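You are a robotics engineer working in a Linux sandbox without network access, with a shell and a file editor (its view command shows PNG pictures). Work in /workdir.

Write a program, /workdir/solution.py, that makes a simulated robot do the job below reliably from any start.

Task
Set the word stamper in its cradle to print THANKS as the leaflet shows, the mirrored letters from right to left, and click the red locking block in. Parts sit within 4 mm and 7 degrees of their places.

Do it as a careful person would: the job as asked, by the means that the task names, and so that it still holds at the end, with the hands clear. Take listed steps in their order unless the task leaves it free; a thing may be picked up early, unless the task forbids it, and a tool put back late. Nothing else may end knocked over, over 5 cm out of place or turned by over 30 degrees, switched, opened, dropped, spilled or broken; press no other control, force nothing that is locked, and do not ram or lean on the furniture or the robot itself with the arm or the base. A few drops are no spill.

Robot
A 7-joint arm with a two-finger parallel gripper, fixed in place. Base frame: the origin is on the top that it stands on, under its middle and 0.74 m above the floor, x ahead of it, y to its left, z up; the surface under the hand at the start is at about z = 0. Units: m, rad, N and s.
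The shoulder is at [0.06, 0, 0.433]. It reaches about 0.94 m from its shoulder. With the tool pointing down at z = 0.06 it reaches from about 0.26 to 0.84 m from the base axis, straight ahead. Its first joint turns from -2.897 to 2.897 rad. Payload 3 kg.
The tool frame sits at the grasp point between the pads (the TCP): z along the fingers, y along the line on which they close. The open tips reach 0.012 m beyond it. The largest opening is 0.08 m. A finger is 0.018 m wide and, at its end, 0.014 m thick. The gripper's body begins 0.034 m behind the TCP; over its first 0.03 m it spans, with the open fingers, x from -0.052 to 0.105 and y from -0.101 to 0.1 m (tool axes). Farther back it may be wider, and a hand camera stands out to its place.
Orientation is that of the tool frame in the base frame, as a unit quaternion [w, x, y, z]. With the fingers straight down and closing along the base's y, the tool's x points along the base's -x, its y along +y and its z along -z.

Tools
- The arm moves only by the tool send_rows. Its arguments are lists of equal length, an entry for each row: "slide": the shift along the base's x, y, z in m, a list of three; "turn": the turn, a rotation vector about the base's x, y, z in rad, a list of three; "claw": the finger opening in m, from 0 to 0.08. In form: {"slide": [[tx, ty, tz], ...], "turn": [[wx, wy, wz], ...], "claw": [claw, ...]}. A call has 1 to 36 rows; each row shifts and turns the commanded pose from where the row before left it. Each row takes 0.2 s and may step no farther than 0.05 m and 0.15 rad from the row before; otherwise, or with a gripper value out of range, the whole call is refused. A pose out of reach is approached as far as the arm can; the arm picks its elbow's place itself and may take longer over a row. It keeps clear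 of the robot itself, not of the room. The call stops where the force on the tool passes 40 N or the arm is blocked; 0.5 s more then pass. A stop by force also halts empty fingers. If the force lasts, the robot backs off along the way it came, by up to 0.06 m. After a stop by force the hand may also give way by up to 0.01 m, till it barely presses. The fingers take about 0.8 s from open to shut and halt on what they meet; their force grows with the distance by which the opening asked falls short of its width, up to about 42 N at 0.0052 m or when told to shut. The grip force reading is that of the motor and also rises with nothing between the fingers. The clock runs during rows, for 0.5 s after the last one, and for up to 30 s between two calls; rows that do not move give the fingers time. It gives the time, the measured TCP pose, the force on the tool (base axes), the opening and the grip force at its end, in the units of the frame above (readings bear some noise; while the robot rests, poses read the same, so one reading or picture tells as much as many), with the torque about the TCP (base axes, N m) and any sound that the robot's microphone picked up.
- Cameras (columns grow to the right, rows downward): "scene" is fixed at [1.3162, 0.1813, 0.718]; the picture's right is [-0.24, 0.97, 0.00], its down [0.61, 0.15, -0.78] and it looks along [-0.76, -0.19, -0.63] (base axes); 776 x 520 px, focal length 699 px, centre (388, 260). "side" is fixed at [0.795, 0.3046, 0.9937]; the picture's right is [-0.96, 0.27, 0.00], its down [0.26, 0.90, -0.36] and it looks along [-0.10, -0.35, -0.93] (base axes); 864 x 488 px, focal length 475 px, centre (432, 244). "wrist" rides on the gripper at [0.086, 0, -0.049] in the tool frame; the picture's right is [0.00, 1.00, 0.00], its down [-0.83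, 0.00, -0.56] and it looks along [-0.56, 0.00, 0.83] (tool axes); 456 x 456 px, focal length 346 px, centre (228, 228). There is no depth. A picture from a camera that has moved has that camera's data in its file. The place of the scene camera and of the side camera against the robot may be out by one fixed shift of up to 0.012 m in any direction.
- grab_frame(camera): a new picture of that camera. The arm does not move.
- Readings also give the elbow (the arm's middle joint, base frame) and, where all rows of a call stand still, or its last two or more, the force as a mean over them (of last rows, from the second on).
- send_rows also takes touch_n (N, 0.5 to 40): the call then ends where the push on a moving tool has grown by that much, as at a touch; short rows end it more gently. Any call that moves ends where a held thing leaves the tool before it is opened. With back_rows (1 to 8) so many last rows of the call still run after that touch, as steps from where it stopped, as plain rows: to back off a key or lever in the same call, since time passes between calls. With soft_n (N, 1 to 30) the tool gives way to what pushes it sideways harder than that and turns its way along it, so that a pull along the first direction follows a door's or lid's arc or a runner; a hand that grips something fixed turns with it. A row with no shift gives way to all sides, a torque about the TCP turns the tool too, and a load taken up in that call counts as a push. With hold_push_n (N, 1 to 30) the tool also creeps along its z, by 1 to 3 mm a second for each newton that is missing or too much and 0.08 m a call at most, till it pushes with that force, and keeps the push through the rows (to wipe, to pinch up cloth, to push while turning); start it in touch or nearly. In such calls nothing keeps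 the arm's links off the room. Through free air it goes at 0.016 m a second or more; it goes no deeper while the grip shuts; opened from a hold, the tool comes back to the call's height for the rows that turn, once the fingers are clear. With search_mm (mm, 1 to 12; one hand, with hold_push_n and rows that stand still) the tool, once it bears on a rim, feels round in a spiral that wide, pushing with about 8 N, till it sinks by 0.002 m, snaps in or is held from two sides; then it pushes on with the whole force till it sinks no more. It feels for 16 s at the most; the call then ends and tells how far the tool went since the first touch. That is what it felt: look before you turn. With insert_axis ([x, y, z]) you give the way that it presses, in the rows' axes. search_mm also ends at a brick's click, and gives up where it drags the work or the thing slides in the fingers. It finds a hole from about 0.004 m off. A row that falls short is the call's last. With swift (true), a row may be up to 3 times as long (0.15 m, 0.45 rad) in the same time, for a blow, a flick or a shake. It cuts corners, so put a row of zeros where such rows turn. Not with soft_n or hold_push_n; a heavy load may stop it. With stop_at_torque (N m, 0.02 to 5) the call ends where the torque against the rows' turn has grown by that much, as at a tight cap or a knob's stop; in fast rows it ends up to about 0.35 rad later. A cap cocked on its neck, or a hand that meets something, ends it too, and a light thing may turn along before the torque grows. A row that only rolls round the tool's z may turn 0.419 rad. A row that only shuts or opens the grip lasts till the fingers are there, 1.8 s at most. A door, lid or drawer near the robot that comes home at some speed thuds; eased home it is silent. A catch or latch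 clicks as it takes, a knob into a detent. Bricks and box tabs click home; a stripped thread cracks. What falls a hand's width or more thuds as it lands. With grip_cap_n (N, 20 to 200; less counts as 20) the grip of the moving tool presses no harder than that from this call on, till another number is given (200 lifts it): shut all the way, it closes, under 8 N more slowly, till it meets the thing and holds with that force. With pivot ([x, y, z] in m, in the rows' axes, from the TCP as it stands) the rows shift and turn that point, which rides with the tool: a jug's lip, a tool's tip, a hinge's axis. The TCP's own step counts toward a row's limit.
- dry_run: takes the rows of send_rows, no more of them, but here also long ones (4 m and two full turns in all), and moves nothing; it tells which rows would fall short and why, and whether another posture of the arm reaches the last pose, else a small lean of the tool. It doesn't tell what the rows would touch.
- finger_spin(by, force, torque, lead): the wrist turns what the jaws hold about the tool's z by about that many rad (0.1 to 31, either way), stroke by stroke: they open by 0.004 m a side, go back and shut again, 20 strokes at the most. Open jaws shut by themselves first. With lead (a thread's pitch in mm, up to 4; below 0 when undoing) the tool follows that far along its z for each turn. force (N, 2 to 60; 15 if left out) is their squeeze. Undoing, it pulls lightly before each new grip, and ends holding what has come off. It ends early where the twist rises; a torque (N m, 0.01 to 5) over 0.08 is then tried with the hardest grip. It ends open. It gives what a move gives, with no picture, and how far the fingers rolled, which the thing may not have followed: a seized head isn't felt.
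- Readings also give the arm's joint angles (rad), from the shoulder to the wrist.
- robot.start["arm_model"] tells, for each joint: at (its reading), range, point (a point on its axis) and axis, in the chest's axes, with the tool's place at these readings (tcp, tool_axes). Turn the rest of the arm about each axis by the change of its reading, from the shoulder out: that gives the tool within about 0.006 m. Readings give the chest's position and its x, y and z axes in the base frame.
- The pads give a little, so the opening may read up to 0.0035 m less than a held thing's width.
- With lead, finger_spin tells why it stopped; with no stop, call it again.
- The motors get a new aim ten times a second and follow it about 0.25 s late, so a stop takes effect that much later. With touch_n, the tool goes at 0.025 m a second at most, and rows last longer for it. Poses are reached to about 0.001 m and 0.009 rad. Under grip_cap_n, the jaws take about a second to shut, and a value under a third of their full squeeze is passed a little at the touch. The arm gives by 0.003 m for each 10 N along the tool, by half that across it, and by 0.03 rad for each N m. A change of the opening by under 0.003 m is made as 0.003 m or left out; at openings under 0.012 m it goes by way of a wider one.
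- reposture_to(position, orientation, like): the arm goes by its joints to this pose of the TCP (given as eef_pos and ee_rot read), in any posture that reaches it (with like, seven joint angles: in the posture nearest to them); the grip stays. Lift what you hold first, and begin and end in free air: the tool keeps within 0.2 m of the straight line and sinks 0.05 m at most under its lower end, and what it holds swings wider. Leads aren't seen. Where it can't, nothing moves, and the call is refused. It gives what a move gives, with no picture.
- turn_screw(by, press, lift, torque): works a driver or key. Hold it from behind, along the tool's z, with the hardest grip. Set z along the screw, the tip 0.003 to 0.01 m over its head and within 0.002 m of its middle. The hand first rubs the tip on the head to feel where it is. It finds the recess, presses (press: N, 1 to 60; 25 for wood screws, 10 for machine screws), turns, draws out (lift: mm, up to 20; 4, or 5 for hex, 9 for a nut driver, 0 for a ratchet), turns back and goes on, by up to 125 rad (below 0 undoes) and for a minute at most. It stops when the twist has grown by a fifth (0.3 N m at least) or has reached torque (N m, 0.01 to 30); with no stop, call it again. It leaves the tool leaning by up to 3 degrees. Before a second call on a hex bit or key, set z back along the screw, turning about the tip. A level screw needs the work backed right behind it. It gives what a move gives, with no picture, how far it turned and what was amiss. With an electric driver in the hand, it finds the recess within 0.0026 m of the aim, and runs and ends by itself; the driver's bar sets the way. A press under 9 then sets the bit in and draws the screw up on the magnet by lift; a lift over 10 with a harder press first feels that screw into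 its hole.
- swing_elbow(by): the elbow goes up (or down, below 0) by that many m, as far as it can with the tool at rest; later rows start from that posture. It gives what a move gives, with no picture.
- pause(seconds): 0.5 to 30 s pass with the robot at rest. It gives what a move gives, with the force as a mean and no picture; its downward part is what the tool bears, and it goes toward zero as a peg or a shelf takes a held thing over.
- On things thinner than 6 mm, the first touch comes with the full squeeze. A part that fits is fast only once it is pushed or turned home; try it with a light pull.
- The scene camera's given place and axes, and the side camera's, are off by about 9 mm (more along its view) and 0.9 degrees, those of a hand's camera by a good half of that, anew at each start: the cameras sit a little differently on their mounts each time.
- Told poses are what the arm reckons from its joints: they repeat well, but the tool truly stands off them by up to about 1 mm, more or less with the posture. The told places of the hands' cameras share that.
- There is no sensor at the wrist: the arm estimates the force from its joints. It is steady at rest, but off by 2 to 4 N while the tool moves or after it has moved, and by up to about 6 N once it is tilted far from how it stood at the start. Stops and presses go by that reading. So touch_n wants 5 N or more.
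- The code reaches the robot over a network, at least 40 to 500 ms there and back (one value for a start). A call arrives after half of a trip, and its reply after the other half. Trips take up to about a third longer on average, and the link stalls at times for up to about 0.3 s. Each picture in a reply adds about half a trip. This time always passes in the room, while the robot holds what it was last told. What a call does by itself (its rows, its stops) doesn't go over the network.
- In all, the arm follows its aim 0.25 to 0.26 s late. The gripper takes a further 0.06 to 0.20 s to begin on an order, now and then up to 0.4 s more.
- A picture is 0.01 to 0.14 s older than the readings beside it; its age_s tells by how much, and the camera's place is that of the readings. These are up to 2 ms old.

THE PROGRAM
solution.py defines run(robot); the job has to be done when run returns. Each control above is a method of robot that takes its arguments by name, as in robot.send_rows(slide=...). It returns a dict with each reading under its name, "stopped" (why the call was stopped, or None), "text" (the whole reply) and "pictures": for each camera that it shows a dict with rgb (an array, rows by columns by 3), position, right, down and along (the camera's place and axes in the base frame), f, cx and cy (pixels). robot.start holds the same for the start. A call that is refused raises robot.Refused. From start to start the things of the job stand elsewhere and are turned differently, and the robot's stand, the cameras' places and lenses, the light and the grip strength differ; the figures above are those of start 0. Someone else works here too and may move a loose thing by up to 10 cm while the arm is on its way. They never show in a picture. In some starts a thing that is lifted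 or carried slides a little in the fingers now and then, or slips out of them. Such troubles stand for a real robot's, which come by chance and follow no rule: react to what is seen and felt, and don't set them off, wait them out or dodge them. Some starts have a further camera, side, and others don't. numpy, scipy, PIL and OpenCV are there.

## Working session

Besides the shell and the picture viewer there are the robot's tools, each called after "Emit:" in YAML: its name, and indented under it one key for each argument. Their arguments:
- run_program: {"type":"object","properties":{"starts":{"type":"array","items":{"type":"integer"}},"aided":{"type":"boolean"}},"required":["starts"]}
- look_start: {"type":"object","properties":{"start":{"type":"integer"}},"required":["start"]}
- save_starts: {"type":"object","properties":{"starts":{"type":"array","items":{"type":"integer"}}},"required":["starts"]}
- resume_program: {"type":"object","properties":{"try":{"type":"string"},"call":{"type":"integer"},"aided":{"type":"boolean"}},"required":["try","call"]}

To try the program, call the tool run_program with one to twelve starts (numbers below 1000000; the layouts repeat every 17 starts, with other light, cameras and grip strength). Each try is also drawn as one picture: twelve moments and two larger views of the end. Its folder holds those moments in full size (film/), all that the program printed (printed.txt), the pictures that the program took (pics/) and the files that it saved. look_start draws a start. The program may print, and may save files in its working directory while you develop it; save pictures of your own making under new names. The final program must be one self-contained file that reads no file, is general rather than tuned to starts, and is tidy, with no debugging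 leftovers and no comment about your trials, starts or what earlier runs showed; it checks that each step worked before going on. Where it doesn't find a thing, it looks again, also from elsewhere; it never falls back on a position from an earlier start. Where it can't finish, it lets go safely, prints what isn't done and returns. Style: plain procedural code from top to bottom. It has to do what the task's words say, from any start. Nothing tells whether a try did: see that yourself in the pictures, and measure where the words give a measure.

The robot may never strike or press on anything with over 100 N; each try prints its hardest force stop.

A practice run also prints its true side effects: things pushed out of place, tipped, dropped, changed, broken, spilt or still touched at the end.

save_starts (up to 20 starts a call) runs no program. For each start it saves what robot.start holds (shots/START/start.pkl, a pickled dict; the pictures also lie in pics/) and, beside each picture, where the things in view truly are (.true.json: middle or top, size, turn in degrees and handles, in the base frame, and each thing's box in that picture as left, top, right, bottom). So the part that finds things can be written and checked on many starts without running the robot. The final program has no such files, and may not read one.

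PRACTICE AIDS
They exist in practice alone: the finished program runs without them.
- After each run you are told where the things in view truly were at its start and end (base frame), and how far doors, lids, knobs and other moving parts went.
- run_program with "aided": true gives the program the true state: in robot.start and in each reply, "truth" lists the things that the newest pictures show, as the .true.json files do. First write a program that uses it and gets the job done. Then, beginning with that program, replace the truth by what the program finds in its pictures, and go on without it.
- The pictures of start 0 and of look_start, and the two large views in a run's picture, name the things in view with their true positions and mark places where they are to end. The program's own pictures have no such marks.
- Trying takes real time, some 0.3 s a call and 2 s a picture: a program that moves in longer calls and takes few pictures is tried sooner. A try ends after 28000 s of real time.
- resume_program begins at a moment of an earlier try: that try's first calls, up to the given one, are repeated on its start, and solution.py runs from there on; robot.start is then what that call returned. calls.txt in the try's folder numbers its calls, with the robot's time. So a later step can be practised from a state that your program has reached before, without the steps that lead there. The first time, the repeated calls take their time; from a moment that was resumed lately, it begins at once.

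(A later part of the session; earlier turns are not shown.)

```bash
cd /workdir && sed -n 620,1130p solution.py
```

```text
def block_fits(pic, mount, name, patch, cover):
    """The poses in which a block may rest in a patch of the picture, each with how well its edges fit."""
    model, evidence, fits = MODELS[name], evidence_for(pic, patch), []
    for turn in ((0, np.pi / 2, 0), (np.pi / 2, 0, 0), (np.pi, 0, 0)):
        rest = resting(name, rigid(turn))
        x, y, height = on_plane(pic, mount, pixels_of(patch).mean(0), rest[2, 3])
        reach = int(0.008 * scale_at(pic, mount, shifted(x, y, height))) + 1
        _, pose = max((overlap(pic, mount, model, flat(x, y, yaw * DEG) @ rest, evidence, reach)
                       for yaw in range(0, 180, 10)), key=lambda fit: fit[0])
        for guess in (pose, pose @ rigid(rest[2, :3] * np.pi / 2)):
            fits.append(refine([pic], mount, model, guess, spans_for(pic, mount, guess, 2 * MM), cover=cover))
    return fits


def inked(pics, mount, pose, cover):
    """The contrast on what would be a letter's face at this pose, from 0 to 1; middling where no picture shows it."""
    face = apply(pose, [(x * MM, y * MM, LETTER.parts[0][1, 2]) for x in range(-7, 8) for y in range(-9, 10)])
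    contrasts = []
    for pic in pics:
        sight = (pic.tool @ mount)[:3, 3] - face.mean(0)
        if sight @ pose[:3, 2] > 0.3 * np.linalg.norm(sight) and in_view(pic, mount, face, cover):
            dark, light = np.percentile(sample(pic.grey, project(pic, mount, face[None])), (15, 90))
            contrasts.append(1 - dark / (light + 1))
    return np.mean(contrasts or [0.35])


def find_fallen(views, mount, name, cover):
    """The pose of a letter that lies on a side or on its head, from (picture, patch) pairs, or None."""
    pics = [pic for pic, _ in views]
    guesses = [pose for pic, patch in views for pose, found in block_fits(pic, mount, name, patch, cover)
               if found > 0.4]
    fits = [refine(pics, mount, LETTER, guess, (4, 3, 2, 2), cover=cover) for guess in guesses]
    pose, score = best_of((pose @ turn, found + inked(pics, mount, pose @ turn, cover)) for pose, found in fits
                          for turn in HALF_TURNS if found > 0.45 and (pose @ turn)[2, 2] < 0.5)
    return pose if score > 0.85 else None


def find_lump(pics, mount, name, frame, space, known):
    """Where, within a space, a block lies on or against other things: a level pose along its outline, or None.

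    It fills the space that has its colour in all pictures, but for those in which known things hide that space.
    """
    grid = lattice(frame, space)
    colour = red_mask if name == "lock" else letter_mask
    shows = np.array([behind(pic, mount, colour(pic), grid) for pic in pics])
    likely = (shows > 0.3).sum(0) >= 2
    covers = [joined([known, solids(pic.tool, fingers(pic.opening))]) for pic in pics]
    seen = ~np.array([hidden(grid[likely], (pic.tool @ mount)[:3, 3], cover) for pic, cover in zip(pics, covers)])
    ayes, noes = (seen & (shows[:, likely] > 0.3)).sum(0), (seen & (shows[:, likely] <= 0.3)).sum(0)
    filled = np.zeros(likely.shape)
    filled[likely] = (ayes >= 2) * 0.25 ** noes
    density = uniform_filter(filled, 7, mode="constant")
    middle = grid.reshape(-1, 3)[density.argmax()]
    if density.max() < 0.6:
        return None
    for _ in range(4):
        lump = grid[(filled > 0.5) & (density > 0.3) & (np.linalg.norm(grid - middle, axis=3) < 19 * MM)]
        middle = lump.mean(0)
    return flat(*middle[:2], cv2.minAreaRect(np.float32(lump[:, :2]))[2] * DEG, middle[2])


def find_channel(pic, mount, brass, cover):
    """The pose of the channel, standing on its handle, from the patch of brass that it shows."""
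    guess, length, _ = footprint(pic, mount, brass, 0.04)
    if not 0.09 < length < 0.2:
        return None
    evidence = evidence_for(pic, things_mask(pic))
    evidence[covered(pic, mount, cover, 3 * MM)] = 0
    reach = int((0.012 + max(0, 0.147 - length) / 2) * scale_at(pic, mount, guess))
    fits = []
    for end in (0, 180):
        _, pose = max((overlap(pic, mount, CHANNEL, guess @ flat(0, 0, (end + yaw) * DEG), evidence, reach)
                       for yaw in range(-12, 13, 3)), key=lambda fit: fit[0])
        spans = spans_for(pic, mount, pose, 2.5 * MM)
        fits += [refine([pic], mount, CHANNEL, pose @ shifted(x * MM), spans, cover=cover) for x in (-4, 0, 4)]
    pose, found = best_of(fit for fit in fits if shows_red(pic, mount, fit[0], RED_END))
    wood = (pic.redness > 0.36) & (pic.yellowness < 0.35)
    return pose if found > 0.45 and wood[silhouette(pic, mount, pose, [box(45, 8, (44, 44))])].mean() < 0.4 else None


def find_fallen_channel(pics, mount, place, cover):
    """The pose of the channel in any stance near a place, or None. Brass that shows from all sides gives its axis."""
    grid = lattice(shifted(*place[:2]), box(200, 200, (1, 85)))
    votes = sum(vote * (behind(pic, mount, mask, grid) > 0.5)
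                for pic in pics for vote, mask in ((1, brass_mask(pic)), (-1, pic.redness < 0.2)))
    brass = grid[votes >= max(2, votes.max() - 1)]
    if len(brass) < 300:
        return None
    middle = brass.mean(0)
    along = np.linalg.eigh(np.cov(brass.T))[1][:, 2]
    rod = grid[(votes >= 2) & (np.linalg.norm(np.cross(grid - middle, along), axis=3) < 8 * MM)] - middle
    if len(rod) < 100:
        return None
    middle += along * np.percentile(rod @ along, (1, 99)).mean()
    guesses = [rigid(Rotation.align_vectors([end], [[1, 0, 0]])[0].as_matrix(), middle) @ rigid((roll * DEG, 0, 0))
               @ shifted(z=-0.037) for end in (along, -along) for roll in range(0, 360, 20)]
    slack, fits = np.array([10 * MM] * 3 + [0.2] * 3), []
    for _ in range(3):
        for guess in guesses:
            pose, found = refine(pics, mount, CHANNEL, guess, (10, 7, 4, 3, 2), slack, cover=cover)
            red = np.concatenate([red_mask(pic)[silhouette(pic, mount, pose, CHANNEL.parts[1:2])] for pic in pics])
            fits.append((pose, found + min(0.1, red.sum() / (len(red) + 1) / 2)))
        pose, score = best_of(fits)
        guesses = [pose @ end @ shifted(*step * 5 * MM) for step in (*np.eye(3), *-np.eye(3)) for end in HALF_TURNS[:2]]
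    return pose if score > 0.62 else None


def shows_red(pic, mount, pose, face):
    """Whether most of a level face of a thing at this pose is red in the picture."""
    points = np.stack(np.meshgrid(*np.linspace(*face, 5).T), -1).reshape(1, -1, 3)
    return sample(np.float32(red_mask(pic)), project(pic, mount, apply(pose, points))).mean() > 0.3


def backdrop(cradle, leaflet):
    """The boxes of the leaflet, of what stands beside it, and of the wall behind it, which runs along the cradle."""
    wall = apply(inv(cradle) @ leaflet, corners(LEAFLET.parts[0]))[:, 1].max() / MM
    return joined([solids(cradle, [box(1500, (wall, wall + 300), (0, 1500))]),
                   solids(leaflet, [box(213, (-4, 170), (-60, 302)), box((-700, -290), (-4, 170), (-60, 302))])])


def standing(cell, without=()):
    """The boxes of all things whose place is known, but for these."""
    loose = [solids(pose, bulk(name)) for name, pose in cell.poses.items() if name not in without]
    return joined([cell.backdrop, solids(cell.cradle, CRADLE.walls)] + loose)


def cover_in(cell, pic):
    """The boxes that may hide the bench in a picture: the fixed and the seated things, the fingers and their load."""
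    cover = [standing(cell, cell.poses.keys() - cell.seated), solids(pic.tool, fingers(pic.opening))]
    if cell.held:
        cover.append(solids(pic.tool @ cell.in_hand, bulk(cell.held)))
    return joined(cover)


def take_stock(cell, pic):
    """Notes where the picture shows loose things on the bench.

    Gives their names, and the place and patch of all that is as large as a block but was not recognised.
    """
    mount, cover = cell.mount, cover_in(cell, pic)
    free = things_mask(pic) & ~covered(pic, mount, cover, 3 * MM)
    wanted = set(MODELS) - cell.seated - {cell.held}
    seen, strays = {}, []
    if "channel" in wanted:
        brass = cv2.morphologyEx(np.uint8(free & brass_mask(pic)), cv2.MORPH_CLOSE, np.ones((5, 5), np.uint8))
        for patch in blobs(brass, 300)[:2]:
            pose = find_channel(pic, mount, patch, cover)
            if pose is not None:
                seen["channel"] = pose
                free &= ~silhouette(pic, mount, pose, CHANNEL.parts, 3 * MM)
                break
            strays.append(patch)
        free &= ~grown(brass, 4)
    red = free & red_mask(pic)
    for patch in block_patches(pic, mount, red, 1500) if "lock" in wanted else ():
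        pose, found = best_of(block_fits(pic, mount, "lock", patch, cover))
        if found > 0.6 and in_view(pic, mount, apply(pose, corners(box(10, 14, 14))).clip(min=(-2, -2, 0)), cover):
            seen["lock"] = nearest_like("lock", pose, cell.poses.get("lock", pose))
        else:
            strays.append(patch)
    queue = block_patches(pic, mount, free & ~grown(red, 3), 6000)
    while queue:
        patch = queue.pop()
        name, pose = find_letter(pic, mount, patch, cover)
        if name in wanted and name not in seen:
            seen[name] = pose
            queue += block_patches(pic, mount, patch & ~silhouette(pic, mount, pose, bulk(name), 2 * MM), 6000)
        else:
            strays.append(patch)
    for name in (wanted & cell.poses.keys()) - seen.keys():
        if any(distance(pose, cell.poses[name]) < 12 * MM for pose in seen.values()):
            del cell.poses[name]
    cell.poses.update(seen)
    return set(seen), [(on_plane(pic, mount, pixels_of(patch).mean(0), 0.013), patch) for patch in strays]


def block_patches(pic, mount, mask, most):
    """The patches on the bench, within the arm's range, that are as large as a block and up to most square mm."""
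    patches = []
    for patch in blobs(mask, 50):
        middle = shifted(*on_plane(pic, mount, pixels_of(patch).mean(0), 0.013))
        area, way = patch.sum() / (scale_at(pic, mount, middle) * MM) ** 2, distance(pic.tool @ mount, middle)
        near = way < 0.2 or way < 0.75 and steepness(pic, mount, middle[:3, 3]) > 0.55
        if 250 < area < most and near and 0.2 < np.hypot(*middle[:2, 3]) < 1.0:
            around = grown(np.pad(patch, 6), 6) & ~grown(np.pad(patch, 6), 3)
            if np.pad(pic.redness < 0.2, 6)[around].mean() > 0.4:
                patches.append(patch)
    return patches


# ---------------------------------------------------------------- moving the arm

# The arm's build: each link as its length along and across, and the joints' ranges.
SHOULDER = np.array([0.06, 0.0, 0.433])
UPPER_ARM, FOREARM = complex(0.316, 0.0825), complex(0.384, -0.0825)
WRIST_BEHIND, WRIST_ASIDE = 0.2068, 0.088
JOINT_LOW = np.array([-2.86, -1.72, -2.86, 0.10, -2.86, -0.57, -3.64])
JOINT_HIGH = np.array([2.86, 1.72, 2.86, 3.03, 2.86, 3.12, 2.07])
WRIST_MIDDLE = 45 * DEG


class Trouble(Exception):
    """The job can't be taken further."""


class Lost(Exception):
    """The thing in work has left the hand, or isn't where it was."""


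def note(cell, reply):
    """Takes in the robot's readings; raises Lost where the held thing has slipped out."""
    cell.reply = reply
    cell.sounds += [line for line in reply["text"].splitlines() if line.startswith("heard")]
    cell.tool = rigid(Rotation.from_quat(np.roll(reply["ee_rot"], -1)).as_matrix(), reply["eef_pos"])
    if cell.held and (reply["opening"] < 5 * MM or "left the tool" in (reply["stopped"] or "")):
        cell.poses[cell.held] = resting(cell.held, cell.tool @ cell.in_hand)
        cell.held, cell.aim, cell.lock_tried = None, cell.tool, False
        raise Lost


def polar(pose):
    """A tool pose as bearing, radius and height about the first joint, two angles of lean, and the wrist's turn."""
    x, y = pose[:2, 3] - SHOULDER[:2]
    bearing = np.arctan2(y, x)
    local = flat(0, 0, -bearing) @ pose @ inv(DOWN)
    axis = np.cross(UP, local[:3, 2])
    lean = axis / max(np.linalg.norm(axis), 1e-9) * np.arctan2(np.linalg.norm(axis), local[2, 2])
    return np.array([bearing, np.hypot(x, y), pose[2, 3], *lean[:2], wrap(heading(rigid(-lean) @ local), WRIST_MIDDLE)])


def from_polar(bearing, radius, height, lean_x=0.0, lean_y=0.0, turn=0.0):
    return flat(*SHOULDER[:2], bearing) @ rigid((lean_x, lean_y, 0), (radius, 0, height)) @ flat(0, 0, turn) @ DOWN


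def posture(tool):
    """The arm's plain posture, elbow up, at a tool pose: joint angles, elbow, wrist and reach to spare; or None."""
    roll = np.linspace(JOINT_LOW[6], JOINT_HIGH[6], 400)
    aside = np.stack([-np.cos(roll), np.sin(roll), 0 * roll], 1) @ tool[:3, :3].T
    wrist = apply(tool, (0, 0, -WRIST_BEHIND)) - WRIST_ASIDE * aside - SHOULDER
    bearing = np.arctan2(wrist[:, 1], wrist[:, 0])
    outward = np.stack([np.cos(bearing), np.sin(bearing), 0 * roll], 1)
    target = wrist[:, 2] + 1j * np.hypot(wrist[:, 0], wrist[:, 1])
    upper, fore, span = abs(UPPER_ARM), abs(FOREARM), np.abs(target)
    bend = np.arccos(np.clip((upper ** 2 + span ** 2 - fore ** 2) / (2 * upper * span), -1, 1))
    elbow = upper * np.exp(1j * (np.angle(target) - bend))
    shoulder_pitch, fore_pitch = np.angle(elbow / UPPER_ARM), np.angle((target - elbow) / FOREARM) % (2 * np.pi)
    along = np.cos(fore_pitch)[:, None] * UP + np.sin(fore_pitch)[:, None] * outward
    hinge, level = np.cross(aside, tool[:3, 2]), np.cross(UP, outward)
    joints = np.stack([bearing, shoulder_pitch, 0 * roll, fore_pitch - shoulder_pitch,
                       np.arctan2((np.cross(level, hinge) * along).sum(1), (level * hinge).sum(1)),
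                       np.arctan2((along * aside).sum(1), along @ tool[:3, 2]), roll], 1)
    skew, spare = (along * hinge).sum(1), upper + fore - span
    fits = ((skew * np.roll(skew, 1) <= 0) & (spare > 2 * MM) & (np.abs(joints[:, 4]) < 1.9)
            & (joints > JOINT_LOW + 0.09).all(1) & (joints < JOINT_HIGH - 0.09).all(1))
    if not fits.any():
        return None
    k = np.argmin(np.where(fits, np.abs(joints[:, 4]), np.inf))
    return SimpleNamespace(joints=joints[k], elbow=SHOULDER + elbow[k].real * UP + elbow[k].imag * outward[k],
                           wrist=SHOULDER + wrist[k], spare=spare[k])


def in_reach(tool):
    return posture(tool) is not None


def raised(pose, height):
    return shifted(z=height) @ pose


def backed(tool, way):
    return tool @ shifted(z=-way)


def arm_solids(arm):
    """Boxes round the forearm and the wrist, with room for the elbow to swing."""
    along = (arm.elbow - arm.wrist) / np.linalg.norm(arm.elbow - arm.wrist)
    side = np.cross(UP, arm.wrist - SHOULDER)
    side /= np.linalg.norm(side)
    return solids(rigid(np.stack([np.cross(side, along), side, along], 1), arm.wrist), [box(70, 100, (-60, 390))])


def clearance(tool, opening, others, load=None):
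    """The least room round the arm, the hand and what it carries; below 0 also where the pose is out of reach."""
    arm = posture(tool)
    if arm is None:
        return -1.0
    middles, axes, half = boxes = joined([solids(tool, HAND + fingers(opening)), arm_solids(arm)])
    over_bench = (middles[:, 2] - (np.abs(axes[:, 2]) * half).sum(1)).min()
    if load is not None:
        boxes = joined([boxes, solids(tool @ load[0], load[1])])
    return min(gap(boxes, others), 4 * (over_bench - 1.2 * MM))


def straight(start, goal, step=0.02, turn=0.08):
    """Poses along a line, from a step after the start up to the goal."""
    count = int(np.ceil(max(distance(start, goal) / step, angle_between(start, goal) / turn, 1)))
    twist, shift = rotvec(goal @ inv(start)), goal[:3, 3] - start[:3, 3]
    return [rigid(rigid(twist * t)[:3, :3] @ start[:3, :3], start[:3, 3] + shift * t)
            for t in np.linspace(0, 1, count + 1)[1:]]


def route(start, goal, height, radius=0.5):
    """Poses up to a height, round the first joint and down; the wrist turns no nearer the robot than radius."""
    a, b = polar(start), polar(goal)
    stops = np.array([a, a, a, b, b, b])
    stops[1:5, 2] = np.maximum(stops[1:5, 2], height)
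    if np.linalg.norm((a - b)[3:]) > 0.3:
        stops[2:4, 1] = np.maximum(stops[2:4, 1], radius)
    poses = []
    for p, q in zip(stops, stops[1:]):
        rows = max(distance(from_polar(*p), from_polar(*q)) / 0.028, np.linalg.norm((p - q)[[0, 3, 4, 5]]) / 0.09)
        poses += [from_polar(*(p + (q - p) * t)) for t in np.linspace(0, 1, int(np.ceil(rows - 1e-6)) + 1)[1:]]
    return poses or [goal]


def rows_for(poses, claw):
    return dict(slide=[(b[:3, 3] - a[:3, 3]).tolist() for a, b in zip(poses, poses[1:])],
                turn=[rotvec(b @ inv(a)).tolist() for a, b in zip(poses, poses[1:])], claw=[claw] * (len(poses) - 1))


def arm_can(cell, poses):
    """Whether the arm, from its present posture, can go through these poses."""
    few = [poses[k] for k in np.unique(np.linspace(0, len(poses) - 1, 36).round().astype(int))]
    try:
        answer = cell.robot.dry_run(**rows_for([cell.aim] + few, cell.claw))
    except cell.robot.Refused:
        return False
    return "fall short" not in answer["text"]


def follow(cell, poses, **options):
    """Sends the tool through these poses, one to a row. Gives False where it was stopped or fell short.

    Rows add to the arm's own aim, which it doesn't tell; cell.aim is kept near it by the poses at which it rests.
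    """
    poses = [cell.aim] + poses
    for first in range(0, len(poses) - 1, 36):
        part = poses[first:first + 37]
        note(cell, cell.robot.send_rows(**rows_for(part, cell.claw), **options))
        cell.aim = part[-1]
        astray = distance(cell.tool, cell.aim) > 8 * MM or angle_between(cell.tool, cell.aim) > 0.06
        if cell.reply["stopped"] or astray and not options:
            cell.aim = cell.tool
            return False
    if len(poses) > 2 and poses[-1] is poses[-2] and not options:
        share = 0.5 if distance(cell.tool, cell.aim) < 1.5 * MM else 0.9
        cell.aim = cell.aim @ rigid(rotvec(inv(cell.aim) @ cell.tool) / 2, (inv(cell.aim) @ cell.tool)[:3, 3] * share)
    return True


def move(cell, goal, step=0.015, **options):
    """Takes the tool straight to a pose. Gives False where it was stopped or fell short."""
    return follow(cell, straight(cell.aim, goal, step)[:-1] + [goal] * (1 if options else 2), **options)


def line_up(cell, goal, within):
    """Moves till the measured pose is within so many mm of the goal, along the tool's axes."""
    for _ in range(5):
        move(cell, goal, 0.008)
        if (np.abs((inv(goal) @ cell.tool)[:3, 3]) < np.array(within) * MM).all():
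            break


def set_claw(cell, opening):
    if opening != cell.claw:
        cell.claw = opening
        follow(cell, [cell.aim])


def room_at(cell, tool):
    """The clearance that the hand, as it is now, would have at a pose."""
    load = (cell.in_hand, bulk(cell.held)) if cell.held else None
    return clearance(tool, max(cell.claw, cell.reply["opening"]), standing(cell, [cell.held]), load)


def ways_out(cell):
    """The two ways to begin a move: from where the hand is, or after drawing back along the fingers."""
    return [cell.aim], [cell.aim] + straight(cell.aim, backed(cell.aim, 0.07))


def rise(cell, height):
    """Takes the hand up to a height by the roomier way."""
    if cell.aim[2, 3] < height:
        ways = [way + straight(way[-1], raised(way[-1], max(0, height - way[-1][2, 3]))) for way in ways_out(cell)]
        poses = max(ways, key=lambda way: min(0.02, *(room_at(cell, pose) for pose in way[1:])))
        follow(cell, poses + poses[-1:])


def clear_route(cell, goal):
    """The lowest route to the goal on which the hand and its load touch nothing; if need be, by way of the cradle."""
    at_start, at_goal = (min(10 * MM, room_at(cell, pose)) - 1 * MM for pose in (cell.aim, goal))
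    hubs = [from_polar(polar(cell.cradle)[0], np.clip(radius, 0.45, 0.65), 0.2, *turns)
            for _, radius, _, *turns in map(polar, (cell.aim, goal))]
    heights = [0.065] * (cell.held not in (None, "channel")) + [0.09, 0.115, 0.15, 0.22, 0.3, 0.4]
    for between, way_out, height in itertools.product(([], hubs), ways_out(cell), heights):
        stops = [way_out[-1], *between, goal]
        poses = way_out[1:] + [pose for a, b in zip(stops, stops[1:]) for pose in route(a, b, height)]
        if all(room_at(cell, pose) > (min(at_start, at_goal) if distance(pose, cell.aim) < 0.06 else at_goal)
               for pose in poses):
            return poses
    return None


def untwist(cell, goal):
    """High over the cradle, brings the arm into its plain posture, with the wrist turned as the goal needs it."""
    rise(cell, 0.17)
    bearing = polar(cell.cradle)[0]
    poses = clear_route(cell, from_polar(bearing, 0.58, 0.25, *polar(cell.aim)[3:]))
    if poses and arm_can(cell, poses):
        follow(cell, poses)
    home = from_polar(bearing, 0.58, 0.3, turn=np.clip(polar(goal)[5], -1.7, 3.3))
    if cell.aim[2, 3] > 0.15 and gap(solids(cell.aim, HAND), cell.backdrop) > 0.06:
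        orientation = np.roll(Rotation.from_matrix(home[:3, :3]).as_quat(), 1).tolist()
        with suppress(cell.robot.Refused):
            note(cell, cell.robot.reposture_to(position=home[:3, 3].tolist(), orientation=orientation,
                                               like=posture(home).joints.tolist()))
            cell.aim = cell.tool


def raise_elbow(cell):
    if abs(cell.reply["joint angles"][2]) > 0.35:
        with suppress(cell.robot.Refused):
            note(cell, cell.robot.swing_elbow(by=0.2))


def travel(cell, goal):
    """Takes the hand to a pose over all that stands on the bench. Gives False where it finds no way."""
    for attempt in range(3):
        if room_at(cell, goal) < 0:
            return False
        poses = clear_route(cell, goal)
        if attempt or abs(cell.reply["joint angles"][4]) > 2.1 or poses is None:
            untwist(cell, goal)
            poses = clear_route(cell, goal)
        if poses and arm_can(cell, poses):
            eased = straight(([cell.aim] + poses)[-2], goal, 0.012, 0.04)[:-1]
            if follow(cell, poses[:-1] + eased + [goal] * 2):
                raise_elbow(cell)
                return True
            if "force" in (cell.reply["stopped"] or ""):
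                return False
        elif attempt:
            return False
    return False


# ---------------------------------------------------------------- looking

def snap(cell):
    reply = cell.robot.grab_frame(camera="wrist")
    return prepare(reply["pictures"]["wrist"], cell.reply["opening"], cell.tint)


def viewpoint(cell, point, way, turn=0.0, slant=0.0):
    """The tool pose from which the camera sees a point from that far, slanting away from straight down by slant."""
    tool = flat(0, 0, polar(shifted(*point))[0] + turn) @ rigid((0, 0.598 - slant, 0)) @ DOWN
    eye = tool @ cell.mount
    return shifted(*(point - eye[:3, 2] * way - eye[:3, 3])) @ tool


def survey(cell):
    """Finds the cradle and the leaflet from high up, starting where the room's camera points."""
    scene = cell.robot.start["pictures"]["scene"]
    position, along = np.array(scene["position"]), np.array(scene["along"])
    bearing = polar(shifted(*(position - along * position[2] / along[2])))[0]
    move(cell, raised(cell.aim, max(0.0, 0.42 - cell.aim[2, 3])), 0.025)
    pics, cradle, leaflet = [], None, None
    for side, radius, way in ((0, 0.55, 0.6), (0, 0.4, 0.45), (0, 0.7, 0.45), (-0.2, 0.55, 0.6), (0.2, 0.55, 0.6),
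                              (-0.4, 0.5, 0.6), (0.4, 0.5, 0.6)):
        goal = viewpoint(cell, from_polar(bearing + side, radius, 0)[:3, 3], way, slant=0.1 + 0.15 * (radius > 0.6))
        follow(cell, route(cell.aim, goal, 0.36) + [goal] * 2)
        pics.append(snap(cell))
        cell.tint = pics[0].tint
        if cradle is None:
            cradle = find_cradle(pics[-1], cell.mount)
            bearing = bearing if cradle is None else polar(cradle)[0]
        if cradle is not None and len(pics) >= 3:
            leaflet = find_leaflet(pics, cell.mount, cradle)
        if leaflet is not None:
            cell.cradle = cradle @ flat(0, 0, np.pi * (cradle[:3, 0] @ leaflet[:3, 0] < 0))
            cell.backdrop, cell.overviews = backdrop(cell.cradle, leaflet), pics
            return
    raise Trouble("the cradle and the leaflet were not found")


def measure_camera(cell):
    """Looks at the cradle from all round to learn where the camera really sits on the hand."""
    views = list(cell.overviews)
    for aside, way, turn, slant in (
            (0, 0.24, 0, 0.0), (0.06, 0.24, 0, 0.6), (-0.06, 0.24, 0, 0.6), (0, 0.16, 0, 0.6),
            (0, 0.2, 90, 0.3), (0, 0.22, 180, 0.45), (0.05, 0.24, 180, 0.7), (0, 0.16, 180, 0.6)):
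        if travel(cell, viewpoint(cell, apply(cell.cradle, (0, aside, 0.015)), way, turn * DEG, slant)):
            views.append(snap(cell))
    first_guess = cell.cradle
    for rough in (True, False, False):
        sightings = [(pic.tool, sight_cradle(pic, cell.mount, cell.cradle, rough)) for pic in views]
        sightings = [sighting for sighting in sightings if sighting[1] is not None]
        if len(sightings) < 5:
            raise Trouble("the cradle could not be measured")
        cell.mount, cell.cradle = calibrate(sightings, first_guess)
    leaflet = find_leaflet(cell.overviews, cell.mount, cell.cradle)
    if leaflet is not None:
        cell.backdrop = backdrop(cell.cradle, leaflet)
    cell.front = find_front(views, cell.mount, cell.cradle)
    for pic in views:
        take_stock(cell, pic)


def look_at(cell, point, way, turns=(0, 180, 90, -90), slants=(0.15, 0.35, 0.6, -0.1)):
    """A picture of a point from that far, from the first of these sides that the hand gets to; else None."""
    for slant, turn in itertools.product(slants, turns):
```

```bash
cd /workdir && sed -n 1130,1520p solution.py
```

```text
    for slant, turn in itertools.product(slants, turns):
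        if travel(cell, viewpoint(cell, point, way, turn * DEG, slant)):
            return snap(cell)
    return None


def views_round(cell, place, way):
    """Pictures of a place from above, and from all sides that the hand gets to."""
    sides = [((turn, turn + 35, turn - 35), (0.7, 0.5)) for turn in (0, -90, 90, 180)]
    for turns, slants in [((0, 90, -90, 180), (0.1, 0.25))] + sides:
        pic = look_at(cell, place, way, turns, slants)
        if pic:
            yield pic


def inland(cell, point):
    """How far a point is from the bench's front edge; below 0 it is beyond it."""
    return apply(inv(cell.front), point)[1]


def note_askew(cell, name, pics, frame, space):
    """Gives True where the pictures show a thing in any stance in that space; of a block, the pose is only rough."""
    if len(pics) < 3:
        return False
    if name == "channel":
        pose = find_fallen_channel(pics, cell.mount, frame[:3, 3], standing(cell, [name]))
    else:
        pose = find_lump(pics, cell.mount, name, frame, space, standing(cell, [name]))
    if pose is None or inland(cell, pose[:3, 3]) < -5 * MM:
        return False
    if name == "channel":
        cell.poses = {other: place for other, place in cell.poses.items()
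                      if gap(solids(pose, bulk(name)), solids(place, bulk(other))) > -5 * MM}
    elif sum(distance(pose, place) < 15 * MM for place in cell.vain_grips) > cell.patience:
        return False
    cell.poses[name], cell.rough = pose, None if name == "channel" else name
    return True


def examine(cell, name, place):
    """Looks closely at a place from all sides. Gives True where the thing is found there, standing or fallen over."""
    pics, views = [], []
    for pic in views_round(cell, place, 0.24 if name == "channel" else 0.17):
        seen, strays = take_stock(cell, pic)
        if name in seen or any(np.linalg.norm(cell.poses[other][:3, 3] - place) < 0.015 for other in seen):
            return name in seen
        pics.append(pic)
        views += [(pic, patch) for where, patch in strays if np.linalg.norm(where - place) < 0.025][:1]
    pose = find_fallen(views, cell.mount, name, standing(cell, [name])) if name in GLYPHS and len(views) > 1 else None
    if pose is not None:
        cell.poses[name] = pose
    return pose is not None or note_askew(cell, name, pics, flat(*place[:2], 0), box(35, 35, (1, 60)))


def examine_stamper(cell, name):
    """Gives True where a thing is found on or against the cradle or what is in it."""
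    pics = list(views_round(cell, apply(cell.cradle, (0, 0, 0.035)), 0.23))
    for pic in pics:
        take_stock(cell, pic)
    return note_askew(cell, name, pics, cell.cradle, box(105, 60, (1, 100)))


def search(cell, name):
    """Looks for a loose thing, round where it last was, then all over the bench, and closely at what may be it."""
    views = []
    if name in cell.poses:
        last = cell.poses[name][:3, 3]
        views += [(last, 0.3, (0, 180)), (last, 0.3, (90, 180)), (last, 0.42, (0,))]
    for side, radius in ((0, 0.3), (-0.35, 0.5), (-0.25, 0.75), (0, 0.75), (0.25, 0.75), (0.35, 0.5), (0, 0.55),
                         (0.7, 0.35), (-0.7, 0.35)):
        views.append((from_polar(polar(cell.cradle)[0] + side, radius, 0)[:3, 3], 0.42, (0,)))
    examined = []
    for view in views:
        pic = look_at(cell, *view)
        seen, strays = take_stock(cell, pic) if pic else ((), [])
        if name in seen:
            return True
        for place in sorted((place for place, _ in strays), key=lambda place: np.linalg.norm(place - view[0]))[:3]:
            known = examined + [pose[:3, 3] for other, pose in cell.poses.items() if other != name]
            if inland(cell, place) > -5 * MM and all(np.linalg.norm(place - other) > 0.018 for other in known):
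                examined.append(place)
                if examine(cell, name, place):
                    return True
    return False


def title(name):
    return f"letter {name}" if name in GLYPHS else {"lock": "locking block", "channel": "channel"}[name]


def track(cell, pics, name, doubt):
    """Whether the pictures show a loose thing within doubt of where it was. A clear fit brings its pose up to date."""
    before = cell.poses[name]
    spans, cover = spans_for(pics[-1], cell.mount, before, min(doubt, 2.5 * MM)), standing(cell, [name])
    pose, found = best_of(refine(pics, cell.mount, MODELS[name], before @ shifted(x), spans, cover=cover)
                          for x in ((-doubt, 0, doubt) if doubt > 2.5 * MM else (0,)))
    if found > 0.5:
        cell.poses[name] = pose
    return found > 0.5 or found > 0.35 and distance(pose, before) < 3.5 * MM


def measure_hold(cell, pic):
    """Finds whether the held thing has slid between the fingers. Gives False where its edges aren't found."""
    axes, before = pic.tool[:3, :3], pic.tool @ cell.in_hand
    firm = np.array([0.3 * MM, 0.3 * MM, 0.3 * MM, 0.002, 0.002, 0.002])
    loose = np.array([2 * MM, 0.3 * MM, 4 * MM, 0.002, 0.08, 0.002])
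    pose, found = refine([pic], cell.mount, cell.looks, before, (2, 2), firm, axes)
    if found < 0.8:
        guesses = [pic.tool @ rigid((0, pitch, 0), (0, 0, z * MM)) @ cell.in_hand
                   for z, pitch in itertools.product((-4, -2, 0, 2, 4, 6, 8), (-0.12, 0, 0.12))]
        pose, better = best_of(refine([pic], cell.mount, cell.looks, guess, (4, 3, 2, 2), loose, axes)
                               for guess in guesses)
        if better > max(found + 0.12, 0.45):
            cell.in_hand, found = inv(pic.tool) @ pose, better
    return found > 0.33


def measure_cradle(cell, pic):
    """Brings the cradle's pose up to date. Gives False where it isn't seen in its place."""
    cover = [solids(cell.poses[name], bulk(name)) for name in cell.seated]
    cover += [solids(pic.tool @ cell.in_hand, bulk(cell.held))] if cell.held else []
    slack = np.array([2 * MM, 2 * MM, 0.05 * MM, 0.001, 0.001, 0.01])
    pose, found = refine([pic], cell.mount, CRADLE, cell.cradle, (6, 4, 3, 2, 2), slack, cover=joined(cover))
    if found > 0.45:
        cell.cradle = pose
    return found > 0.45


def cradle_is_gone(cell, pic):
    """Whether the bench shows where the cradle should be."""
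    inside = silhouette(pic, cell.mount, cell.cradle, CRADLE.parts, -3 * MM)
    return (inside & (pic.redness < 0.15)).sum() > 0.1 * inside.sum()


def follow_cradle(cell):
    """Looks from higher up whether the cradle has been moved, and with it all that is seated."""
    load = [box(77, 16.4, (12, 72))] if cell.seated else CRADLE.walls
    for turns in ((0, 90), (180, -90)):
        pic = look_at(cell, cell.cradle[:3, 3], 0.42, turns)
        pose = pic and find_moved_cradle(pic, cell.mount, cell.cradle, load, cell.backdrop)
        if pose is not None:
            if distance(pose, cell.cradle) > 3 * MM or angle_between(pose, cell.cradle) > 2 * DEG:
                cell.poses.update({name: pose @ inv(cell.cradle) @ cell.poses[name] for name in cell.seated})
                cell.cradle = pose
            return


def measure_channel(cell, pic):
    """Brings the poses of the seated channel and all in it up to date. Gives False where it isn't in its place."""
    cover = [standing(cell, cell.poses.keys() - (cell.seated - {"channel"}))]
    cover = joined(cover + ([solids(pic.tool @ cell.in_hand, bulk(cell.held))] if cell.held else []))
    before, seat = cell.poses["channel"], seat_of(cell, "channel")
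    local = inv(seat) @ before
    end_in_view = in_view(pic, cell.mount, apply(before, corners(box((-84, -78), 14, (44, 44)))), cover)
    slack = np.array([(3 if end_in_view else 0.1) * MM, 3 * MM, 0.5 * MM, 0.004, 0.002, 0.03])
    fits = []
    for guess in [flat(*local[:2, 3], heading(local))] + [shifted(x * MM) for x in (0, -1.5, 1.5, -3, 3)] * end_in_view:
        if best_of(fits)[1] < 0.75:
            fits.append(refine([pic], cell.mount, CHANNEL, seat @ guess, (6, 4, 3, 2, 2), slack, seat[:3, :3], cover))
    pose, found = best_of(fits)
    for name in cell.seated if found > 0.45 else ():
        cell.poses[name] = pose @ inv(before) @ cell.poses[name]
    return found > 0.45


def in_its_seat(cell, pic, name):
    """Whether a picture from above shows a thing in its place, the right way round."""
    seat = seat_of(cell, name)
    if name == "channel":
        pose, right = cell.poses[name], shows_red(pic, cell.mount, cell.poses[name], RED_END)
    elif name == "lock":
        pose, right = seat, shows_red(pic, cell.mount, seat, box(5, 8, (11.5, 11.5)))
    else:
        score, read, pose = read_face(pic, cell.mount, seat @ GLYPH_FACE, 5, GLYPHS)
        right = read == name and score > 0.65
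    return right and distance(pose, seat) < 3.6 * MM and angle_between(pose, seat) < 6 * DEG


def review(cell):
    """Looks the stamper over. What isn't seen in its seat, from any side, no longer counts as seated."""
    set_claw(cell, 0.08)
    doubtful = set(cell.seated)
    for attempt, turns in enumerate(((180, 0), (0, 90), (90, -90), (180, -90))):
        if doubtful and attempt == 1:
            follow_cradle(cell)
        pic = look_at(cell, apply(cell.cradle, (0, 0, 0.05)), 0.19, turns) if doubtful else None
        if pic and not cradle_is_gone(cell, pic) and measure_cradle(cell, pic) and measure_channel(cell, pic):
            doubtful = {name for name in doubtful if not in_its_seat(cell, pic, name)}
    cell.seated &= set(itertools.takewhile(lambda name: name not in doubtful, ORDER))


# ---------------------------------------------------------------- choosing grips

# Blocks are held this high over their foot, so that the fingers stay above the trough's rim.
GRIP_HEIGHT = 24.5 * MM
# The opening tells the lock's width from its slightly smaller height.
LOCK_WIDER_THAN = 22.65 * MM


def seat_of(cell, name):
    """The pose in which a thing is to end."""
    if name == "channel":
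        return cell.cradle @ shifted(z=SLOT[0, 2])
    along = 59 - 20.05 * WORD.index(name) if name in WORD else -60.1
    return cell.poses["channel"] @ shifted(along * MM, 0, TROUGH[0, 2] - body(name)[0, 2])


def fitting_turns(cell, name):
    """The turns after which a thing fits as well. The lock's top and foot look alike till it has been tried."""
    return alike(name) if name != "lock" else HALF_TURNS[:2] if cell.lock_tried else HALF_TURNS


def upright(cell, name, pose):
    """Whether a thing stands as it has to in its seat, as far as is known."""
    return any((pose @ turn)[2, 2] > 0.9 for turn in fitting_turns(cell, name))


def closing_frames(name, pose):
    """Frames in a thing's body, with y along a line on which the fingers can close on it and z up; and its width."""
    holds = [(body(name), axis) for axis in range(3)]
    if name == "channel":
        handle, whole_height = box(50, 11, (0, 20)), box(50, 11, (0, 44)) + (0, 5 * MM * pose[2, 1], 0)
        holds = [(body(name) if pose[2, 2] > 0 else handle, 1), (whole_height, 2)]
    for ((low, high), axis), side in itertools.product(holds, (-1, 1)):
        across = side * pose[:3, axis]
        if abs(across[2]) < 0.6:
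            level = np.cross(across, UP) / np.linalg.norm(across[:2])
            axes = np.stack([level, across, np.cross(level, across)], 1)
            yield rigid(axes, apply(pose, (low + high) / 2)), high[axis] - low[axis]


def free_opening(tool, width, others):
    """The opening with which the hand can come in to this grip untouched, or None."""
    for spare, room in ((14, 4), (8, 2), (5, 0.5)):
        if all(clearance(backed(tool, way), width + spare * MM, others) > room * MM for way in (0, 0.02, 0.045, 0.07)):
            return width + spare * MM
    return None


def awkwardness(tool):
    """A cost for how near the arm comes to its limits at a pose; infinite out of reach."""
    arm = posture(tool)
    if arm is None:
        return np.inf
    twist, bend, roll = abs(arm.joints[4]), arm.joints[5], abs(arm.joints[6] + WRIST_MIDDLE)
    return 0.3 * twist + 2 * max(0, 0.15 - bend) + 0.1 * roll + max(0, roll - 2.2) + max(0, 1 - arm.spare / 0.02)


def direct_grips(cell, name, pose):
    """Grips from which a thing that stands upright can go straight to its seat.

    Like the other kinds of grips, each is a cost, the thing's pose, the tool's pose, the width, and the stance in which
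    the thing is to be set down on the bench, if it is.
    """
    if name == "channel":
        grips = [(abs(x) / 30 + abs(lean) / 30, flat(x * MM, 0, turn, 0.04) @ rigid((0, lean * DEG, 0)) @ DOWN)
                 for x in (0, 15, -15, 30, -30) for turn in (0, np.pi) for lean in (0, 10, -10, 20, -20)]
    else:
        point = shifted(-(2.5 if name in WORD else 4) * MM, 0, GRIP_HEIGHT + body(name)[0, 2])
        seen_from_free_side = in_reach(seat_of(cell, name) @ point @ DOWN)
        grips = [(0, point @ flat(0, 0, 0 if seen_from_free_side else np.pi) @ DOWN)]
    for same, (cost, grip) in itertools.product(fitting_turns(cell, name), grips):
        if (pose @ same)[2, 2] > 0.9:
            cost += awkwardness(pose @ same @ grip) + awkwardness(seat_of(cell, name) @ grip)
            yield cost, pose @ same, pose @ same @ grip, 2 * body(name)[1, 1], None


def spots(cell, name):
    """Free places on the bench, well within reach; first those with room round them that are far from its edges."""
    others, found = standing(cell, [name]), []
    for side, radius in itertools.product(np.arange(-0.45, 0.46, 0.03), np.arange(0.47, 0.72, 0.02)):
        spot = from_polar(polar(cell.cradle)[0] + side, radius, 0) @ inv(DOWN)
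        ring = apply(spot, [[(0.05 * np.cos(a), 0.05 * np.sin(a), 0) for a in np.arange(0, 6.2, 0.3)]])
        green = np.any([sample(pic.redness, project(pic, cell.mount, ring), 1.0) < 0.2 for pic in cell.overviews], 0)
        post = solids(spot, [box(1, 1, (0, 30))])
        room, margin = gap(post, others), inland(cell, spot[:3, 3])
        if green.mean() > 0.7 and room > 0.045 and margin > 0.08:
            detour = 0.1 * abs(radius - 0.6) + 0.12 * distance(spot, cell.poses[name])
            merit = 0.7 * min(room, 0.1) + 1.2 * min(margin, 0.2) + 0.5 * min(gap(post, cell.backdrop), 0.16)
            found.append((merit - detour, spot))
    places = []
    for _, spot in sorted(found, key=lambda entry: -entry[0]):
        if all(distance(spot, other) > 0.02 + 0.001 * len(places) for other in places):
            places.append(spot)
    return places


def tipping_grips(cell, name, pose):
    """Grips with which a block can be tipped on to its foot, or on to a side if it stands on its head."""
    for (frame, width), (lean, tip) in itertools.product(closing_frames(name, pose), ((48, -80), (-32, 80))):
        quarter = frame @ rigid((0, np.sign(tip) * np.pi / 2, 0)) @ inv(frame) @ pose
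        if upright(cell, name, quarter) or pose[2, 2] < -0.9:
            tool = backed(raised(frame, 1 * MM) @ rigid((0, lean * DEG, 0)) @ DOWN, 12 * MM)
            tipped = resting(name, rigid((0, tip * DEG, 0)) @ inv(frame) @ pose)
            yield awkwardness(tool) + 0.5 * (lean < 0), pose, tool, width, tipped


def righting_grips(pose):
    """Grips that roll the channel from its head on to a side, by its handle, or from a side upright, by its red end."""
    if pose[2, 2] < -0.9:
        for turn, side in itertools.product((0, np.pi), (-1, 1)):
            tool = pose @ flat(0, 0, turn, -4 * MM)
            toppling = raised(resting("channel", rigid((side * 131 * DEG, 0, 0))), 14 * MM)
            yield awkwardness(tool), pose, tool, 22 * MM, toppling
    else:
        upper_side = flat(-75.5 * MM, 0, np.sign(pose[2, 1]) * np.pi / 2)
        tool = pose @ upper_side @ rigid((0, 28 * DEG, 0), (3 * MM, 0, 50 * MM)) @ flat(0, 0, np.pi) @ DOWN
        yield awkwardness(tool), pose, tool, 11.9 * MM, np.eye(4)


def shifting_grips(name, pose):
    """Grips with which a thing that is hard to get at can be moved to a free place, to rest there as it does now."""
    if name == "channel":
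        offsets, depths = (0, 20, -20, 40, -40), [3]
        rolls = (0, 12, -12, 20, -20, 26, -26, 32, -32) if abs(pose[2, 2]) > 0.8 else [0]
    else:
        offsets, depths, rolls = (0, 5, -5), (8, 11, 15), [0]
    for (frame, width), offset, depth, roll, lean in itertools.product(
            closing_frames(name, pose), offsets, depths, np.array(rolls) * DEG, np.arange(-40, 51, 10) * DEG):
        tool = backed(frame @ rigid((roll, 0, 0), (offset * MM, 0, 0)) @ rigid((0, lean, 0)) @ DOWN, depth * MM)
        cost = awkwardness(tool) + 2 * abs(lean) + 8 * abs(roll) + abs(offset / max(offsets)) + depth / 5
        stance = settled(name, inv(flat(*frame[:2, 3], heading(frame))) @ pose) if cost < np.inf else None
        yield cost, pose, tool, width * np.cos(roll) + 14 * MM * abs(np.sin(roll)), stance


def rough_plans(cell, name, pose):
    """Grips, best first, that close on a thing from any side and let the jaws square it up."""
    outline = np.percentile(np.concatenate(bulk(name)), (0, 100), axis=0)
    others, middle, grips = standing(cell, [name]), apply(pose, outline.mean(0)), []
    for turn, lean, offset, depth in itertools.product(
            np.arange(0, 360, 15) * DEG, np.array([0, 20, 35, 50, -20, -35]) * DEG, (0, 3, -3, 6, -6), range(4, 20, 3)):
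        frame = rigid(turn * UP, middle)
        tool = backed(frame @ rigid((0, lean, 0), (offset * MM, 0, 0)) @ DOWN, depth * MM)
        across = np.abs(frame[:3, 1] @ pose[:3, :3])
        width = 38 * MM if cell.rough == name else across @ np.ptp(outline, axis=0)
        cost = 3 * np.arccos(min(1, across.max())) + 2 * abs(lean) + abs(offset) / 3 + depth / 4
        if width < 0.066:
            grips.append((cost + awkwardness(tool), tool, width))
    grips.sort(key=lambda entry: entry[0])
    for room, (cost, tool, width) in itertools.product((1.5 * MM, -0.5 * MM), grips):
        opening = cost < np.inf and clearance(tool, 18 * MM, others) > room and free_opening(tool, width, others)
        if opening:
            yield SimpleNamespace(pose=pose, grip=inv(pose) @ tool, opening=opening, width=None, goal=None, shifts=True)


def plans(cell, name, pose, places, first_move=True):
    """The workable next moves for a thing, best first: the grip on it, the opening, its width, and where it goes.

    A first move is best where another can follow it at once, and it may merely shift the thing.
    """
    others, rest = standing(cell, [name]), settled(name, pose)
    if distance(pose, rest) > 3 * MM or angle_between(pose, rest) > 6 * DEG:
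        onward = []
    elif upright(cell, name, pose):
        onward = list(direct_grips(cell, name, pose))
    else:
        onward = list(righting_grips(pose) if name == "channel" else tipping_grips(cell, name, pose))
    rounds = [(onward, True), (onward, False), (shifting_grips(name, pose), True)] if first_move else [(onward, False)]
    for grips, look_ahead in rounds:
        for cost, start, tool, width, stance in sorted(grips, key=lambda option: option[0]):
            opening = free_opening(tool, width, others) if cost < np.inf else None
            if opening is None:
                continue
            plan = SimpleNamespace(pose=start, grip=inv(start) @ tool, opening=opening, width=width, goal=None,
                                   shifts=grips is not onward)
            if stance is not None:
                plan.goal = free_goal(cell, name, plan, stance, places, look_ahead)
            if stance is None or plan.goal is not None:
                yield plan


def free_goal(cell, name, plan, stance, places, look_ahead):
    """Where on the bench a thing can best be set down in this stance, or None."""
    others = standing(cell, [name])
    goals = [spot @ flat(0, 0, turn * np.pi / 2) @ stance for spot in places for turn in range(4)]
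    costs = [awkwardness(goal @ plan.grip) + 0.02 * rank for rank, goal in enumerate(goals)]
    for k in np.argsort(costs):
        if (costs[k] < np.inf and free_opening(goals[k] @ plan.grip, plan.width + 2 * MM, others)
                and gap(solids(goals[k], bulk(name)), others) > 8 * MM
                and (not look_ahead or any(plans(cell, name, settled(name, goals[k]), places, False)))):
            return goals[k]
    return None


# ---------------------------------------------------------------- handling

def approach(cell, options):
    """Takes the hand up to the first of these plans' grips that it gets to. Gives that plan, or None."""
    failed = []
    for plan in options:
        tool = plan.pose @ plan.grip
```

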